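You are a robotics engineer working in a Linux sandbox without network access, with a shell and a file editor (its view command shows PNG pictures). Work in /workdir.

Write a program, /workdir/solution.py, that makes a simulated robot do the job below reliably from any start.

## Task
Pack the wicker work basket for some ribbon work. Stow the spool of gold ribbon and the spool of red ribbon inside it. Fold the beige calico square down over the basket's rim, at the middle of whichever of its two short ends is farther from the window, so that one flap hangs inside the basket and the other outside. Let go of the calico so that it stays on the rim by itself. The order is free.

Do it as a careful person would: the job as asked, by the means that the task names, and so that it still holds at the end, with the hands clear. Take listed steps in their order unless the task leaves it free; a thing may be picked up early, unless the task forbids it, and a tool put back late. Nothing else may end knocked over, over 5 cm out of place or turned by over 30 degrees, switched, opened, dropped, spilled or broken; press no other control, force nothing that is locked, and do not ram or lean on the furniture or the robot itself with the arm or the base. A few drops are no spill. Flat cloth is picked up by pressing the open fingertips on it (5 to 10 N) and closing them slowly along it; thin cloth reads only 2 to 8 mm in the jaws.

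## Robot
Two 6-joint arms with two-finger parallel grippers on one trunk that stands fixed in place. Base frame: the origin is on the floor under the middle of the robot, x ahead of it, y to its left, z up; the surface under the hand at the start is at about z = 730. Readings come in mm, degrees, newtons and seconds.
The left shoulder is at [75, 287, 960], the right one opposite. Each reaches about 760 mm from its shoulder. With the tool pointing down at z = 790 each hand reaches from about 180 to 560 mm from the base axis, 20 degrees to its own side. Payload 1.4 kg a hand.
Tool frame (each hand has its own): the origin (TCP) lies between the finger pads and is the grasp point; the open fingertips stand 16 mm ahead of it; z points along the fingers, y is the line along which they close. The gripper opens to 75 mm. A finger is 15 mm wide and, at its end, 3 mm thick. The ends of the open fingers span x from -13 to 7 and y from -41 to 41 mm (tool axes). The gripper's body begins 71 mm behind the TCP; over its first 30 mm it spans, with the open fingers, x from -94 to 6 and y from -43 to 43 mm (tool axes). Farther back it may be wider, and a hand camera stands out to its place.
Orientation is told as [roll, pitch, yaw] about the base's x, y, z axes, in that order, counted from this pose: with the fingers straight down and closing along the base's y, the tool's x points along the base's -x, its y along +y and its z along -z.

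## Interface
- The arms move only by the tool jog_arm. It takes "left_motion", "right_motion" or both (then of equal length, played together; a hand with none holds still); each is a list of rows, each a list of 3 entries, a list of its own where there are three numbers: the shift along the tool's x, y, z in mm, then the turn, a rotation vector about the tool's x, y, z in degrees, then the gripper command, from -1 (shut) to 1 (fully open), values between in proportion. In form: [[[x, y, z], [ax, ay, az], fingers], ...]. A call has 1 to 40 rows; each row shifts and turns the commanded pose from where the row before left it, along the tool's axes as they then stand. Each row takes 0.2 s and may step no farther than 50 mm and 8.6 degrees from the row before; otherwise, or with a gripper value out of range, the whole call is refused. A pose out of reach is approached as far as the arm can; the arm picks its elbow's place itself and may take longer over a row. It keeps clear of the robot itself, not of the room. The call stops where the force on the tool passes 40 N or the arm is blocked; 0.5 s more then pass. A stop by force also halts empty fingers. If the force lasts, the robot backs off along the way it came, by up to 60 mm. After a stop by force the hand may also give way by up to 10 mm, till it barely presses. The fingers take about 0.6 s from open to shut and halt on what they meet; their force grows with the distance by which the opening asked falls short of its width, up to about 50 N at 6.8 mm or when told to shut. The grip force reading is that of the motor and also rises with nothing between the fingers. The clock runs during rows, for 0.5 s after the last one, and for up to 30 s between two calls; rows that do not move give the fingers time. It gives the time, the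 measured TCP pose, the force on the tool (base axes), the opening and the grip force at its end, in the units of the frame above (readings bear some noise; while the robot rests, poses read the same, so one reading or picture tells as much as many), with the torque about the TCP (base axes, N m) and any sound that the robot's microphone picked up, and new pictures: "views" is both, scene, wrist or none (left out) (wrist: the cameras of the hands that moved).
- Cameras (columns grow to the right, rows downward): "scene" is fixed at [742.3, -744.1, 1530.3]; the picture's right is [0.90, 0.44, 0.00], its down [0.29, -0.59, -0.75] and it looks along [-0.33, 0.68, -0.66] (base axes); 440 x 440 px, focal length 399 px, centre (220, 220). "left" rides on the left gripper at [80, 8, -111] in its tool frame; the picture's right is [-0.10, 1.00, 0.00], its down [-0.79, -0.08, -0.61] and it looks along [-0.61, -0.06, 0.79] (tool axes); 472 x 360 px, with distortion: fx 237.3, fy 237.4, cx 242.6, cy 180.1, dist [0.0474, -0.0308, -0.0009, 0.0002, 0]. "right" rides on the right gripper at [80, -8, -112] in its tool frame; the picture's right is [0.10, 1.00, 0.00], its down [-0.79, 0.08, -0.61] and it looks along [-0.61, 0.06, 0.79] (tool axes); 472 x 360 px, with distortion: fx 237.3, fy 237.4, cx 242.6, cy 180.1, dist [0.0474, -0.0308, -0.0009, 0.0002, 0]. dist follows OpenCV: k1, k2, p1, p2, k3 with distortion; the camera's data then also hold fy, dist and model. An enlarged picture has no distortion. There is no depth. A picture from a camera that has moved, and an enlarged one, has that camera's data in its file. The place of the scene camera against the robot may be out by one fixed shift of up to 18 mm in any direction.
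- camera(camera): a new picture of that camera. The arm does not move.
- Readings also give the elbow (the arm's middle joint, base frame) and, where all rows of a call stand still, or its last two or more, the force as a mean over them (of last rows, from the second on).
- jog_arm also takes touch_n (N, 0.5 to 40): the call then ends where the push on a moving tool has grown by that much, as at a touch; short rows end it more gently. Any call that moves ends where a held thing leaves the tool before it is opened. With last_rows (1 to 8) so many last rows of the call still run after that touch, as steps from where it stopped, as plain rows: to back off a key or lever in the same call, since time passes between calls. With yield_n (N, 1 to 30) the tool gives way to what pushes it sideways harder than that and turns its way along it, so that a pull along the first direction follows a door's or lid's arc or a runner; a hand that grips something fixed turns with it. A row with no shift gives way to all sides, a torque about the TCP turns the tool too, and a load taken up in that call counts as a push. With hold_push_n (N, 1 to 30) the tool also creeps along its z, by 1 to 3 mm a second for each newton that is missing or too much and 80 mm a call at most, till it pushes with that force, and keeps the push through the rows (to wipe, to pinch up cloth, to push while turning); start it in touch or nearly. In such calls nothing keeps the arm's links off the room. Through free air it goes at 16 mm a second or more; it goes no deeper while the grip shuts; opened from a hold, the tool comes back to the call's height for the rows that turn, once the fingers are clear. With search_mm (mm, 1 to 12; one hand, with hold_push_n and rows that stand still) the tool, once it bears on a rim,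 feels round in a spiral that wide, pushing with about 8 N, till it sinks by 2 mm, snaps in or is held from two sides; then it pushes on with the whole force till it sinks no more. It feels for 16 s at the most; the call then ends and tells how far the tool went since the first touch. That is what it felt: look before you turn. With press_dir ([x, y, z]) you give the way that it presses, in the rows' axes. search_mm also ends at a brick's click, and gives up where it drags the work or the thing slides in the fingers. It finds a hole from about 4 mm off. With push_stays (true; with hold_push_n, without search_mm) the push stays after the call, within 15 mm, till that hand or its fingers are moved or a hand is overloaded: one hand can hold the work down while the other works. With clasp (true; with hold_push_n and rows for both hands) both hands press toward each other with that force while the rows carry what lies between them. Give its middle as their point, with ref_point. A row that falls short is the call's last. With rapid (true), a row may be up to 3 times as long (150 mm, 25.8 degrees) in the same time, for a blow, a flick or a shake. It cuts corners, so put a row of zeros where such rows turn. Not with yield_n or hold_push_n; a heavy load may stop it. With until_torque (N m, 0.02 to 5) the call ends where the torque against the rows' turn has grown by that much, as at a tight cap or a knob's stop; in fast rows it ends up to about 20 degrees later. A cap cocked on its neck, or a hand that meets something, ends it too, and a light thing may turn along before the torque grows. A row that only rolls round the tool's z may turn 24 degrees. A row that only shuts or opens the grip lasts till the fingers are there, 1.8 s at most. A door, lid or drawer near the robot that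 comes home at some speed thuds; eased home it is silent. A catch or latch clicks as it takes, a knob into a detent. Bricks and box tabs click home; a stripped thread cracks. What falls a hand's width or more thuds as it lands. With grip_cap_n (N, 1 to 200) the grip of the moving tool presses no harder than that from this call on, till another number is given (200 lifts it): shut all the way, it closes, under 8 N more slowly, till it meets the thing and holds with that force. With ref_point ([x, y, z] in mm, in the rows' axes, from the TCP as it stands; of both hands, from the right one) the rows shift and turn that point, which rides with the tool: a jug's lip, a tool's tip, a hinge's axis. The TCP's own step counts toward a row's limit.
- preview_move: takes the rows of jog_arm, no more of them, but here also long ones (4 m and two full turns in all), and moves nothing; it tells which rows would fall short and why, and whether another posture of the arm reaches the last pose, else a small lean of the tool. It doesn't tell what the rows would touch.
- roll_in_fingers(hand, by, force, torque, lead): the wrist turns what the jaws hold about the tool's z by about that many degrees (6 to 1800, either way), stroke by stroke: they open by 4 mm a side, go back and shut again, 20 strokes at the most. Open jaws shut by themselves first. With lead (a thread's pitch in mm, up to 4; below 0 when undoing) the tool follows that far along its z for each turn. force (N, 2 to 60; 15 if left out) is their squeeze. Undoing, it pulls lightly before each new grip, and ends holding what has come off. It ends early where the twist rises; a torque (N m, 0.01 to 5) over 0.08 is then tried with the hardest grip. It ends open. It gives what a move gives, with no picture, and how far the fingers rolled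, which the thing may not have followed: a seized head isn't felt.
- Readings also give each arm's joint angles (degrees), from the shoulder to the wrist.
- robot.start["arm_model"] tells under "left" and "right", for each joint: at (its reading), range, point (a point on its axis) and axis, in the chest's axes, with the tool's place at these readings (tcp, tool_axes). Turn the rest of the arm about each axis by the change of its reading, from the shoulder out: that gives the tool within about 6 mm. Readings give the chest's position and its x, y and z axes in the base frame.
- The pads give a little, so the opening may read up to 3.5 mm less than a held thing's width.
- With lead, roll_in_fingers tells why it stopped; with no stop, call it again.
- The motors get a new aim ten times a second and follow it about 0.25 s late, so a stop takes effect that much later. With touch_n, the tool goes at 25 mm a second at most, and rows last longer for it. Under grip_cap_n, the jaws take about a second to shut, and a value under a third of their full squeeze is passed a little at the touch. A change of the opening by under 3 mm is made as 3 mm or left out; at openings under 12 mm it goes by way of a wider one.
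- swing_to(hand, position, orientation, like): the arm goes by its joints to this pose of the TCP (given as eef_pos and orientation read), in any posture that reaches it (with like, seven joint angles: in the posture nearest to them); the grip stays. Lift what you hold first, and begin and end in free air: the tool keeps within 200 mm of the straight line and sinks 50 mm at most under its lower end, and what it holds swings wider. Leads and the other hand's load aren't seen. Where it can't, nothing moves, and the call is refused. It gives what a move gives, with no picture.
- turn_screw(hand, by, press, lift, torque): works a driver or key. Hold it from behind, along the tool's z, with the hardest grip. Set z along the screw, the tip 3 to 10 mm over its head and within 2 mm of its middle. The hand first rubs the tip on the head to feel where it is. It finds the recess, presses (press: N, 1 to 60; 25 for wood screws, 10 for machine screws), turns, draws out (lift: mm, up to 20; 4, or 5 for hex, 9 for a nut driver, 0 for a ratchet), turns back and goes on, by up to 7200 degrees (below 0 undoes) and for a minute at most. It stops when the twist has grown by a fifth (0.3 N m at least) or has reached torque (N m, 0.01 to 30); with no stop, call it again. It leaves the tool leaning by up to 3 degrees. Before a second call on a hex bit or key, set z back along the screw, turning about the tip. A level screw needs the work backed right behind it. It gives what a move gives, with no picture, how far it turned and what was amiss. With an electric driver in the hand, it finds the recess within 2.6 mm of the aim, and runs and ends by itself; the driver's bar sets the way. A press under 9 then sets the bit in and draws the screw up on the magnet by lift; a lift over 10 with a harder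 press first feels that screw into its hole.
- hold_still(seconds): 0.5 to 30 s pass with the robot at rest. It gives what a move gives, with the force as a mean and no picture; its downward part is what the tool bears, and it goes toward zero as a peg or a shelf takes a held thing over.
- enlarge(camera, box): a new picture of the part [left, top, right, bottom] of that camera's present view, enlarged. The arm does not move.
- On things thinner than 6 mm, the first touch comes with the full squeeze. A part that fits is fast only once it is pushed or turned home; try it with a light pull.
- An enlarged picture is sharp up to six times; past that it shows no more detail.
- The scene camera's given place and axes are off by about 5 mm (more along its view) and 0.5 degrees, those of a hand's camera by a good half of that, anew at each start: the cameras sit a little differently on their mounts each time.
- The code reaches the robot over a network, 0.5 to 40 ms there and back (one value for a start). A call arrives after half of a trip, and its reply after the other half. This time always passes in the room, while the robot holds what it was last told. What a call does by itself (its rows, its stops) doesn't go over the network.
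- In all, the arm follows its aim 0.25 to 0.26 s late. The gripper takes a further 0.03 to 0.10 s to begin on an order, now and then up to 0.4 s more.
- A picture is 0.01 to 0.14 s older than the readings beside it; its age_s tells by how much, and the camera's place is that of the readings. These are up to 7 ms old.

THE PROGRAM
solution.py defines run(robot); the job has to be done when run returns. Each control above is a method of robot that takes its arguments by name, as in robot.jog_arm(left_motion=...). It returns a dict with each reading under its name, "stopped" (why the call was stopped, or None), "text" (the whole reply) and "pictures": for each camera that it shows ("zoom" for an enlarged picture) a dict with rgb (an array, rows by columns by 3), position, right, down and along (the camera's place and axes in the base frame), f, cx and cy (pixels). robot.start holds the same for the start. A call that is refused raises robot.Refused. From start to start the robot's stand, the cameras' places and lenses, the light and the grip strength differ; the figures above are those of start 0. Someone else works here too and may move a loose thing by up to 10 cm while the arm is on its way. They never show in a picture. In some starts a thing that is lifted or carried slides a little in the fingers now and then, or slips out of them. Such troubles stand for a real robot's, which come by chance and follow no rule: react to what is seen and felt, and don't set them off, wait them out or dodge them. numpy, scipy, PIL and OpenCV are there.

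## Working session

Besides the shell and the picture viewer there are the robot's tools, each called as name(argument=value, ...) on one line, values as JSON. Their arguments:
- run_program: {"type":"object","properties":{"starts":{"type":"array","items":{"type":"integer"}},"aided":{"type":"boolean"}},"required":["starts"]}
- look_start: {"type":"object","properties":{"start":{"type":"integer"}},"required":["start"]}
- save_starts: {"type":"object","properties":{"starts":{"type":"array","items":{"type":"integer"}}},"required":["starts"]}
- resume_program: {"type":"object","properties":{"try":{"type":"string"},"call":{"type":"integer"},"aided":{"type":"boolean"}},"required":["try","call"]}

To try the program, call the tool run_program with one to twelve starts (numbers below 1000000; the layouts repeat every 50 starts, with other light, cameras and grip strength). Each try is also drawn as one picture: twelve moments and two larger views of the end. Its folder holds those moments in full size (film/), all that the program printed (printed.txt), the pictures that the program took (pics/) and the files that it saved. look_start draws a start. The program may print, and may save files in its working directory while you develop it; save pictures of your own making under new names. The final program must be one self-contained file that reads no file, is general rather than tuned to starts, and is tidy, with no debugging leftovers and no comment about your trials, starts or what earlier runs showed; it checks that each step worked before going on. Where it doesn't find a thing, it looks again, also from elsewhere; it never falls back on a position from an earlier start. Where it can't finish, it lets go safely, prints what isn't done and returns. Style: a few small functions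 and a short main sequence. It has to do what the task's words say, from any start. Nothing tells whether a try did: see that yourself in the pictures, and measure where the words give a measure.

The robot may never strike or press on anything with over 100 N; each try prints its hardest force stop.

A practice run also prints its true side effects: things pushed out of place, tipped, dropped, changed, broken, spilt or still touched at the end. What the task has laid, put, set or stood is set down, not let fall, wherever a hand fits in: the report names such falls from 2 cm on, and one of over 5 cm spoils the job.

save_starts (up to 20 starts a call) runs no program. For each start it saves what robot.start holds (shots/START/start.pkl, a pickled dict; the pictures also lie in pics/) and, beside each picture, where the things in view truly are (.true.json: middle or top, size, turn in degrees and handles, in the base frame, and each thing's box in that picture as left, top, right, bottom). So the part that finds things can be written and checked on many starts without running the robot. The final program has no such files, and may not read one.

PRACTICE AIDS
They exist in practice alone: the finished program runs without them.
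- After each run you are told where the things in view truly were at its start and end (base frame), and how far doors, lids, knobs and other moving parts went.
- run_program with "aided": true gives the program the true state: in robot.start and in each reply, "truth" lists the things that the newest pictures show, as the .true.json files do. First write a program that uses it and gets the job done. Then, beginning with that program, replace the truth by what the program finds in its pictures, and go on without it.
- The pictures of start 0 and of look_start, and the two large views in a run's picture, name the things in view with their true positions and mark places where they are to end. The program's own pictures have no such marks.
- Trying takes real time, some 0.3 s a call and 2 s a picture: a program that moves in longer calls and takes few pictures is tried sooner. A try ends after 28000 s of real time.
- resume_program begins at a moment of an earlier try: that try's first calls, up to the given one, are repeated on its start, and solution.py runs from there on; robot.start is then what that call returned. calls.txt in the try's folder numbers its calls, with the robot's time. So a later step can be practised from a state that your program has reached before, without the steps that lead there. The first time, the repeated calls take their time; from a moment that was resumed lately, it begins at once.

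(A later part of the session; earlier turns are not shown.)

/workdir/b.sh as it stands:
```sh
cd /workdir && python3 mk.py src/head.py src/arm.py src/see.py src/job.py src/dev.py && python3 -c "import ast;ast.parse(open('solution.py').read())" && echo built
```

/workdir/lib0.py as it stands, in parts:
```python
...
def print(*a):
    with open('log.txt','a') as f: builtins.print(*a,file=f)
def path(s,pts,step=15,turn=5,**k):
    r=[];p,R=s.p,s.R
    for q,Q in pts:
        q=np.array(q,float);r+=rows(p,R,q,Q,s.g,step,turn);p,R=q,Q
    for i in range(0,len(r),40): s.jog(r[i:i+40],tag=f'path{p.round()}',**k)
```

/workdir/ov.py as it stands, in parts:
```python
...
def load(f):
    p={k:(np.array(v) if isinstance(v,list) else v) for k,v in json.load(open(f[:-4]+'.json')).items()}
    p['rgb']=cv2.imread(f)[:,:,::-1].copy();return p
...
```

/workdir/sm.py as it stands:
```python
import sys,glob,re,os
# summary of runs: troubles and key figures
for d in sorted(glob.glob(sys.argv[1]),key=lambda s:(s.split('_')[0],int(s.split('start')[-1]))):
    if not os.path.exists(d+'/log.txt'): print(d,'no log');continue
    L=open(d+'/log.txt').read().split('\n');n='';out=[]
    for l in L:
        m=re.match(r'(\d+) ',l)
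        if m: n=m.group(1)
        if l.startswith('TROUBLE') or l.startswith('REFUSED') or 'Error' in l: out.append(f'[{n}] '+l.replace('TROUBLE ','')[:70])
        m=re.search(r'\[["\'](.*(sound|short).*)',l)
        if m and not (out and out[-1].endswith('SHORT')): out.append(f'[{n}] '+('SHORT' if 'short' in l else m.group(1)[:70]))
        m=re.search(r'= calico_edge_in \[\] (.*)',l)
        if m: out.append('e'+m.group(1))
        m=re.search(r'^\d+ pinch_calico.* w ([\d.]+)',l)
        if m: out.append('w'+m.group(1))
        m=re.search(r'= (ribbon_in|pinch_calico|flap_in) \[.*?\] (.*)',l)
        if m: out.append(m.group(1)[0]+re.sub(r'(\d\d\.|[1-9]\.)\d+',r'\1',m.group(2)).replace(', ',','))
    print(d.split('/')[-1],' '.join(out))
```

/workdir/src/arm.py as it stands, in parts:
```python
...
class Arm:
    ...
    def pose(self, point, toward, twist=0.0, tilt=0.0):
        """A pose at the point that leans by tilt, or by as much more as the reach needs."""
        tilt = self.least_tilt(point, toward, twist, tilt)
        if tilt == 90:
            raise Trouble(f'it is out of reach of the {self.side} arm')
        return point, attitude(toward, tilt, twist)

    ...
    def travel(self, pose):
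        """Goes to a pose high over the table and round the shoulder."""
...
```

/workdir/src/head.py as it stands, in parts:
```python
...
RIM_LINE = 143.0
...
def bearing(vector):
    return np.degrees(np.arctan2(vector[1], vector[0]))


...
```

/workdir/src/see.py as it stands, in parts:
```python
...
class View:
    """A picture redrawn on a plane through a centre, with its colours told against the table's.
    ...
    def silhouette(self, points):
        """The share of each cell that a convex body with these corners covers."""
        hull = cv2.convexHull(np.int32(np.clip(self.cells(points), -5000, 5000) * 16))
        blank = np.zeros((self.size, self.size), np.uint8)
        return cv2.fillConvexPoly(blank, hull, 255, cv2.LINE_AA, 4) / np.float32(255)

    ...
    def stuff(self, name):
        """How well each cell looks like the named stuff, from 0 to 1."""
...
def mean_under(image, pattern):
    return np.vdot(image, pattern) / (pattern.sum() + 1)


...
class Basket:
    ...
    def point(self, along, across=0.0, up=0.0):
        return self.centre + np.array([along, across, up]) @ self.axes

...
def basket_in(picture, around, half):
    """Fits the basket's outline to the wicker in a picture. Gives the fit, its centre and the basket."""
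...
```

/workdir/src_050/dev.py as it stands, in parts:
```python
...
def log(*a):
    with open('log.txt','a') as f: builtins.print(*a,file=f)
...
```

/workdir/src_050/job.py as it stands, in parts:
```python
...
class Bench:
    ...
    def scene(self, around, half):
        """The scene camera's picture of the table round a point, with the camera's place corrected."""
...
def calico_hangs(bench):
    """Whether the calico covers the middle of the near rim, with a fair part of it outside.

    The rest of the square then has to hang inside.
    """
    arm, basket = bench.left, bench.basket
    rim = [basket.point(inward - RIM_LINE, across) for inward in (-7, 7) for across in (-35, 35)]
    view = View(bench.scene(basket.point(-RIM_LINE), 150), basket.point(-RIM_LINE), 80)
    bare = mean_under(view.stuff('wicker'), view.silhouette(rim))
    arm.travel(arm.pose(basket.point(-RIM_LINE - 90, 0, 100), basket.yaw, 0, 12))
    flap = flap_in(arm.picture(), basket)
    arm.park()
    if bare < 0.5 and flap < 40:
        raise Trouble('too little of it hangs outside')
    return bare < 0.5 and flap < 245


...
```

View /workdir/view/a.png

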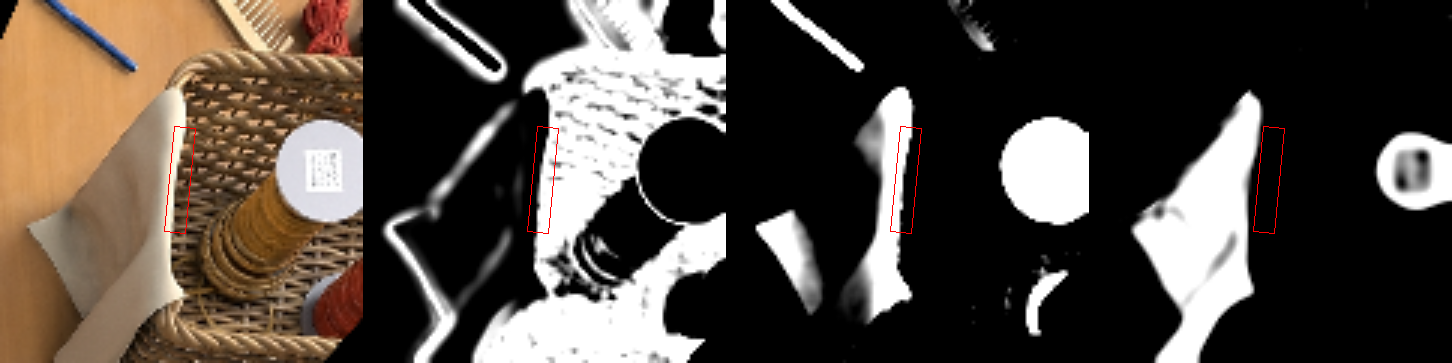

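```bash
cd /workdir && cat > rimchk.py <<'E'
import pickle,glob,re,numpy as np,cv2,os,sys
from multiprocessing import Pool
exec(open('src/head.py').read()+open('src/arm.py').read()+open('src/see.py').read())
def one(r):
    out=[];fs=sorted(glob.glob(r+'/p*.pkl'));prev=None;neg=0;pinched=False
    L=open(r+'/log.txt').read()
    tags={int(a):(c,t) for a,c,t in re.findall(r'pic (\d+) (\w+) (\S+)',L)}
    fb=[k for k,(c,t) in tags.items() if c=='scene' and 'find_basket' in t]
    if len(fb)<2: return []
    jobs=[(fb[1],fb[1],0)]+[(max(j for j in fb if j<k),k,1) for k,(c,t) in tags.items() if c=='scene' and 'calico_hangs' in t][:2]
    for a,k,lab in jobs:
        pa=pickle.load(open(f'{r}/p{a:03d}.pkl','rb'))['pic'];p=pickle.load(open(f'{r}/p{k:03d}.pkl','rb'))['pic']
        c=pa['position']+np.array(pa['along'])*(775-pa['position'][2])/pa['along'][2]
        ray=np.array([pa['rgb'].shape[1]/2-pa['cx'],pa['rgb'].shape[0]/2-pa['cy'],pa['f']])@[pa[q] for q in('right','down','along')]
        c=pa['position']+ray*(775-pa['position'][2])/ray[2]
        f,_,b=basket_in(pa,c,260)
        if f<0.42: continue
        view=View(p,b.point(-RIM_LINE),80);W=view.stuff('wicker');P=view.stuff('pale');Wd=view.stuff('wood')
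        T={}
        for dx in range(-16,17,4):
            for dz in(0,-5,-10,-15,-20):
                s=view.silhouette([b.point(i+dx-RIM_LINE,a,dz) for i in(-7,7) for a in(-35,35)])
                T[dx,dz]=mean_under(W,s),mean_under(P,s),mean_under(Wd,s)
        out.append((r,k,lab,bearing(np.array(p['position'])-b.point(-RIM_LINE)),T))
    return out
if __name__=='__main__':
    runs=[r for r in sorted(glob.glob('runs/0*_start*')) if os.path.exists(r+'/log.txt') and int(r[5:8])>=24]
    R=sum(Pool(os.cpu_count()).map(one,runs),[])
    pickle.dump(R,open('rimchk.pkl','wb'));print(len(R))
E
nproc; time python3 rimchk.py; cat > t.py <<'E'
import pickle,numpy as np
R=pickle.load(open('rimchk.pkl','rb'))
np.set_printoptions(precision=2,suppress=True,linewidth=170)
def rep(n,f):
    pos=np.array([f(r[4]) for r in R if r[2]]);neg=np.array([f(r[4]) for r in R if not r[2]])
    print(n.ljust(14),'pos',np.sort(pos)[-8:],np.percentile(pos,[50,90]),'neg',np.sort(neg)[:6],np.percentile(neg,[10,50]))
for dz in(0,-5,-10,-15,-20): rep(f'dz{dz}',lambda T:T[0,dz][0])
for dz in(0,-5,-10,-15,-20): rep(f'min4 dz{dz}',lambda T:min(T[d,dz][0] for d in(-4,0,4)))
for dz in(0,-5,-10,-15,-20): rep(f'min8 dz{dz}',lambda T:min(T[d,dz][0]+T[d,dz][2] for d in(-8,-4,0,4,8)))
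for dz in(0,-10): rep(f'pale dz{dz}',lambda T:T[0,dz][0]-T[0,dz][1])
print([(r[0][5:],r[1],round(r[3]),round(float(r[4][0,0][0]),2),round(float(r[4][0,-10][0]),2)) for r in R if r[2] and r[4][0,0][0]>0.25])
E
python3 t.py
```

```text
2
303
dz0            pos [0.3  0.34 0.35 0.38 0.4  0.58 0.87 0.95] [0.05 0.24] neg [0.17 0.52 0.52 0.52 0.54 0.55] [0.63 0.8 ]
dz-5           pos [0.4  0.41 0.42 0.43 0.49 0.56 0.91 0.96] [0.06 0.27] neg [0.5  0.67 0.67 0.67 0.7  0.7 ] [0.84 0.93]
dz-10          pos [0.44 0.44 0.45 0.48 0.54 0.75 0.94 0.96] [0.05 0.32] neg [0.81 0.82 0.82 0.82 0.82 0.84] [0.89 0.95]
dz-15          pos [0.43 0.43 0.45 0.51 0.55 0.76 0.96 0.97] [0.07 0.31] neg [0.78 0.84 0.87 0.9  0.9  0.9 ] [0.9  0.97]
dz-20          pos [0.43 0.43 0.44 0.5  0.53 0.66 0.97 0.98] [0.07 0.28] neg [0.76 0.86 0.86 0.86 0.86 0.86] [0.87 0.97]
min4 dz0       pos [0.26 0.33 0.35 0.35 0.38 0.39 0.65 0.77] [0.04 0.17] neg [0.01 0.29 0.29 0.29 0.31 0.32] [0.4  0.59]
min4 dz-5      pos [0.34 0.35 0.35 0.36 0.38 0.39 0.7  0.79] [0.03 0.2 ] neg [0.27 0.43 0.43 0.43 0.46 0.46] [0.6  0.73]
min4 dz-10     pos [0.38 0.38 0.4  0.41 0.45 0.6  0.75 0.8 ] [0.04 0.26] neg [0.58 0.58 0.58 0.58 0.6  0.61] [0.68 0.85]
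min4 dz-15     pos [0.39 0.4  0.4  0.4  0.42 0.68 0.79 0.81] [0.04 0.26] neg [0.55 0.64 0.66 0.7  0.7  0.7 ] [0.74 0.87]
min4 dz-20     pos [0.37 0.38 0.4  0.41 0.41 0.63 0.82 0.84] [0.04 0.25] neg [0.52 0.65 0.66 0.66 0.68 0.7 ] [0.74 0.9 ]
min8 dz0       pos [0.26 0.28 0.31 0.35 0.38 0.4  0.99 1.  ] [0.03 0.16] neg [0.   0.07 0.07 0.07 0.09 0.1 ] [0.17 0.77]
min8 dz-5      pos [0.23 0.26 0.33 0.36 0.38 0.38 0.99 1.  ] [0.03 0.16] neg [0.05 0.2  0.2  0.2  0.22 0.23] [0.4  0.77]
min8 dz-10     pos [0.3  0.33 0.35 0.35 0.37 0.41 0.99 1.  ] [0.02 0.17] neg [0.35 0.35 0.35 0.37 0.37 0.39] [0.61 0.87]
min8 dz-15     pos [0.29 0.29 0.33 0.35 0.38 0.63 0.99 1.  ] [0.02 0.18] neg [0.51 0.51 0.51 0.53 0.54 0.54] [0.73 0.96]
min8 dz-20     pos [0.29 0.29 0.3  0.39 0.4  0.6  0.99 1.  ] [0.02 0.16] neg [0.6  0.67 0.67 0.67 0.69 0.7 ] [0.82 0.97]
pale dz0       pos [-0.29 -0.29 -0.25 -0.17 -0.16  0.16  0.87  0.95] [-0.9  -0.52] neg [-0.65  0.04  0.04  0.04  0.08  0.11] [0.28 0.77]
pale dz-10     pos [-0.14 -0.1  -0.07  0.02  0.08  0.48  0.94  0.96] [-0.9  -0.37] neg [0.64 0.64 0.64 0.68 0.68 0.7 ] [0.85 0.94]
[('024_start23', 24, 25, 0.26, 0.04), ('024_start31', 23, 12, 0.26, 0.03), ('024_start31', 62, 11, 0.25, 0.05), ('026_start36', 23, -89, 0.95, 0.96), ('029_start40', 24, 12, 0.26, 0.03), ('029_start40', 56, 12, 0.29, 0.29), ('029_start42', 24, 42, 0.38, 0.44), ('029_start42', 56, 40, 0.35, 0.4), ('031_start47', 30, 57, 0.27, 0.28), ('033_start57', 58, -29, 0.27, 0.33), ('034_start62', 66, 4, 0.3, 0.54), ('037_start62', 56, 5, 0.3, 0.75), ('037_start65', 58, 46, 0.34, 0.39), ('038_start62', 23, 4, 0.26, 0.44), ('043_start42', 23, 42, 0.4, 0.41), ('048_start77', 22, -83, 0.87, 0.94), ('056_start105', 59, 128, 0.58, 0.25)]
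real	0m19.606s
user	0m31.670s
sys	0m5.246s
```

```bash
cd /workdir && cat >> t.py <<'E'
for dz in(-5,-10,-15): rep(f'pale dz{dz}',lambda T:T[0,dz][0]-T[0,dz][1])
for dz in(-5,-10,-15): rep(f'+wood dz{dz}',lambda T:T[0,dz][0]-T[0,dz][1]+T[0,dz][2])
rep('tall',lambda T:np.mean([T[0,dz][0]-T[0,dz][1] for dz in(0,-5,-10,-15)]))
for dx in(-8,8): rep(f'dx{dx}',lambda T:T[dx,-10][0]-T[dx,-10][1]);rep(f'dx{dx} old',lambda T:T[dx,0][0])
E
python3 t.py | tail -11; python3 sm.py 'runs/048_start77'; python3 sm.py 'runs/026_start36' | cut -c1-300
```

```text
pale dz-5      pos [-0.19 -0.18 -0.18 -0.16 -0.04  0.1   0.91  0.96] [-0.9  -0.48] neg [0.02 0.34 0.34 0.34 0.38 0.41] [0.75 0.91]
pale dz-10     pos [-0.14 -0.1  -0.07  0.02  0.08  0.48  0.94  0.96] [-0.9  -0.37] neg [0.64 0.64 0.64 0.68 0.68 0.7 ] [0.85 0.94]
pale dz-15     pos [-0.06 -0.03  0.01  0.02  0.04  0.48  0.96  0.97] [-0.88 -0.41] neg [0.76 0.76 0.77 0.77 0.77 0.77] [0.8  0.95]
+wood dz-5     pos [-0.19 -0.18 -0.17 -0.15 -0.04  0.1   0.99  1.  ] [-0.9  -0.47] neg [0.02 0.35 0.35 0.35 0.39 0.42] [0.76 0.96]
+wood dz-10    pos [-0.14 -0.1  -0.07  0.02  0.08  0.48  0.99  1.  ] [-0.9  -0.37] neg [0.65 0.65 0.65 0.68 0.69 0.72] [0.88 0.98]
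+wood dz-15    pos [-0.05 -0.02  0.02  0.02  0.04  0.48  0.99  1.  ] [-0.88 -0.41] neg [0.76 0.76 0.77 0.77 0.77 0.77] [0.82 0.99]
tall           pos [-0.21 -0.2  -0.17 -0.14 -0.14  0.16  0.92  0.96] [-0.89 -0.47] neg [0.26 0.48 0.48 0.48 0.52 0.54] [0.72 0.88]
dx-8           pos [-0.27 -0.24 -0.22 -0.21 -0.2  -0.14  0.51  0.57] [-0.81 -0.42] neg [-0.3  -0.3  -0.3  -0.27 -0.26 -0.23] [0.21 0.52]
dx-8 old       pos [0.34 0.36 0.36 0.37 0.39 0.39 0.41 0.54] [0.13 0.29] neg [0.   0.07 0.07 0.07 0.09 0.1 ] [0.16 0.39]
dx8            pos [0.01 0.06 0.13 0.2  0.32 0.41 0.99 1.  ] [-0.91 -0.5 ] neg [0.72 0.72 0.73 0.73 0.73 0.73] [0.79 0.99]
dx8 old        pos [0.45 0.52 0.54 0.65 0.69 0.96 1.   1.  ] [0.07 0.33] neg [0.64 0.89 0.93 0.94 0.94 0.94] [0.95 0.99]
048_start77 e43 w0.0 e61 [34] the pinch took no cloth f42. e46 w1.5 e47 p157 f114. r[0.778,-4.] r[0.928,-2.] f92.
026_start36 e55 e46 w0.0 e52 [38] the pinch took no cloth f96. e55 e44 w1.5 e46 p156 f138. r[0.129,-16.] r[0.886,-2.]
```

```bash
cd /workdir && python3 - <<'E'
s=open('src/job.py').read()
old=s[s.index("    rim = [basket.point(inward - RIM_LINE, across)"):s.index("    arm.travel(arm.pose(basket.point(-RIM_LINE - 90, 0, 100)")]
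new="""    rim = [basket.point(inward - RIM_LINE, across, -12) for inward in (-7, 7) for across in (-35, 35)]
    view = View(bench.scene(basket.point(-RIM_LINE), 150), basket.point(-RIM_LINE), 80)
    covered = mean_under(view.stuff('wicker') - view.stuff('pale'), view.silhouette(rim)) < 0.5
"""
s=s.replace(old,new).replace("if bare < 0.5 and flap < 40:","if covered and flap < 40:").replace("return bare < 0.5 and flap < 245","return covered and flap < 245")
open('src/job.py','w').write(s)
E
grep -n -A18 "^def calico_hangs" src/job.py; bash b.sh; python3 ends.py 'runs/056_*' 3 1.0
```

```text
222:def calico_hangs(bench):
223-    """Whether the calico covers the middle of the near rim, with a fair part of it outside.
224-
225-    The rest of the square then has to hang inside.
226-    """
227-    arm, basket = bench.left, bench.basket
228-    rim = [basket.point(inward - RIM_LINE, across, -12) for inward in (-7, 7) for across in (-35, 35)]
229-    view = View(bench.scene(basket.point(-RIM_LINE), 150), basket.point(-RIM_LINE), 80)
230-    covered = mean_under(view.stuff('wicker') - view.stuff('pale'), view.silhouette(rim)) < 0.5
231-    arm.travel(arm.pose(basket.point(-RIM_LINE - 90, 0, 100), basket.yaw, 0, 12))
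232-    flap = flap_in(arm.picture(), basket)
233-    arm.park()
234-    if covered and flap < 40:
235-        raise Trouble('too little of it hangs outside')
236-    return covered and flap < 245
237-
238-
239-def hang_calico(bench):
240-    basket = bench.find_basket()
built
```

View /workdir/view/a.png

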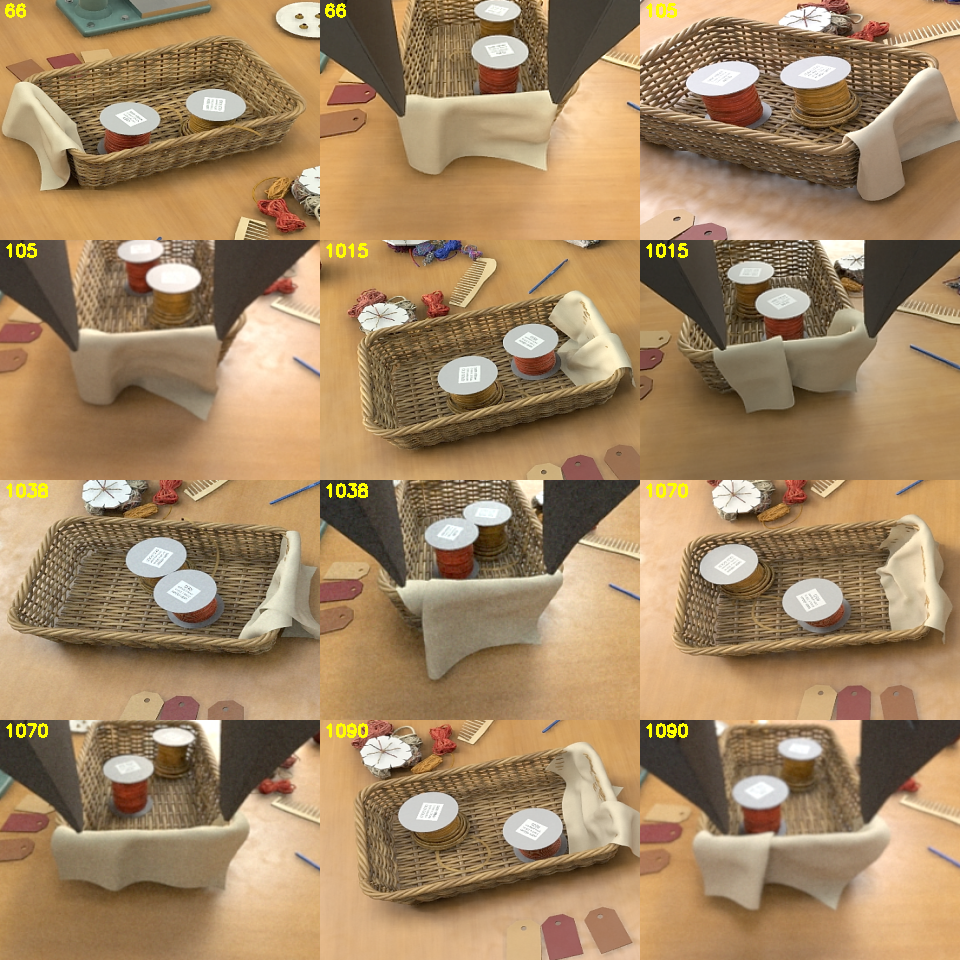

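```bash
cd /workdir && cat src/head.py src/arm.py src/see.py src/job.py > solution.py && python3 -m pyflakes solution.py; awk 'length>120' solution.py; wc -l solution.py; ls runs/049_start100/pics | tail -14; cat runs/049_start100/pics/$(ls runs/049_start100/pics | tail -2 | head -1); tail -12 runs/049_start100/calls.txt | cut -c1-150
```

```text
1083 solution.py
178_zoom.json
178_zoom.png
181_zoom.json
181_zoom.png
183_zoom.json
183_zoom.png
184_zoom.json
184_zoom.png
185_zoom.json
185_zoom.png
186_zoom.json
186_zoom.png
187_zoom.json
187_zoom.png
{"position": [647.2, -894.4, 1362.6], "right": [0.992, 0.126, 0.0], "down": [0.0568, -0.4474, -0.8925], "along": [-0.1124, 0.8854, -0.451], "f": 1091.1, "cx": 40.9, "cy": 116.8, "age_s": 0.071}150 221.2 s enlarge
151 221.3 s enlarge
152 221.5 s enlarge
153 221.7 s enlarge
154 225.4 s jog_arm
155 225.4 s enlarge
156 228.9 s jog_arm
157 228.9 s enlarge
158 229.2 s enlarge
159 229.3 s enlarge
160 229.3 s enlarge
161 229.6 s enlarge
python3.13: No module named pyflakes
```

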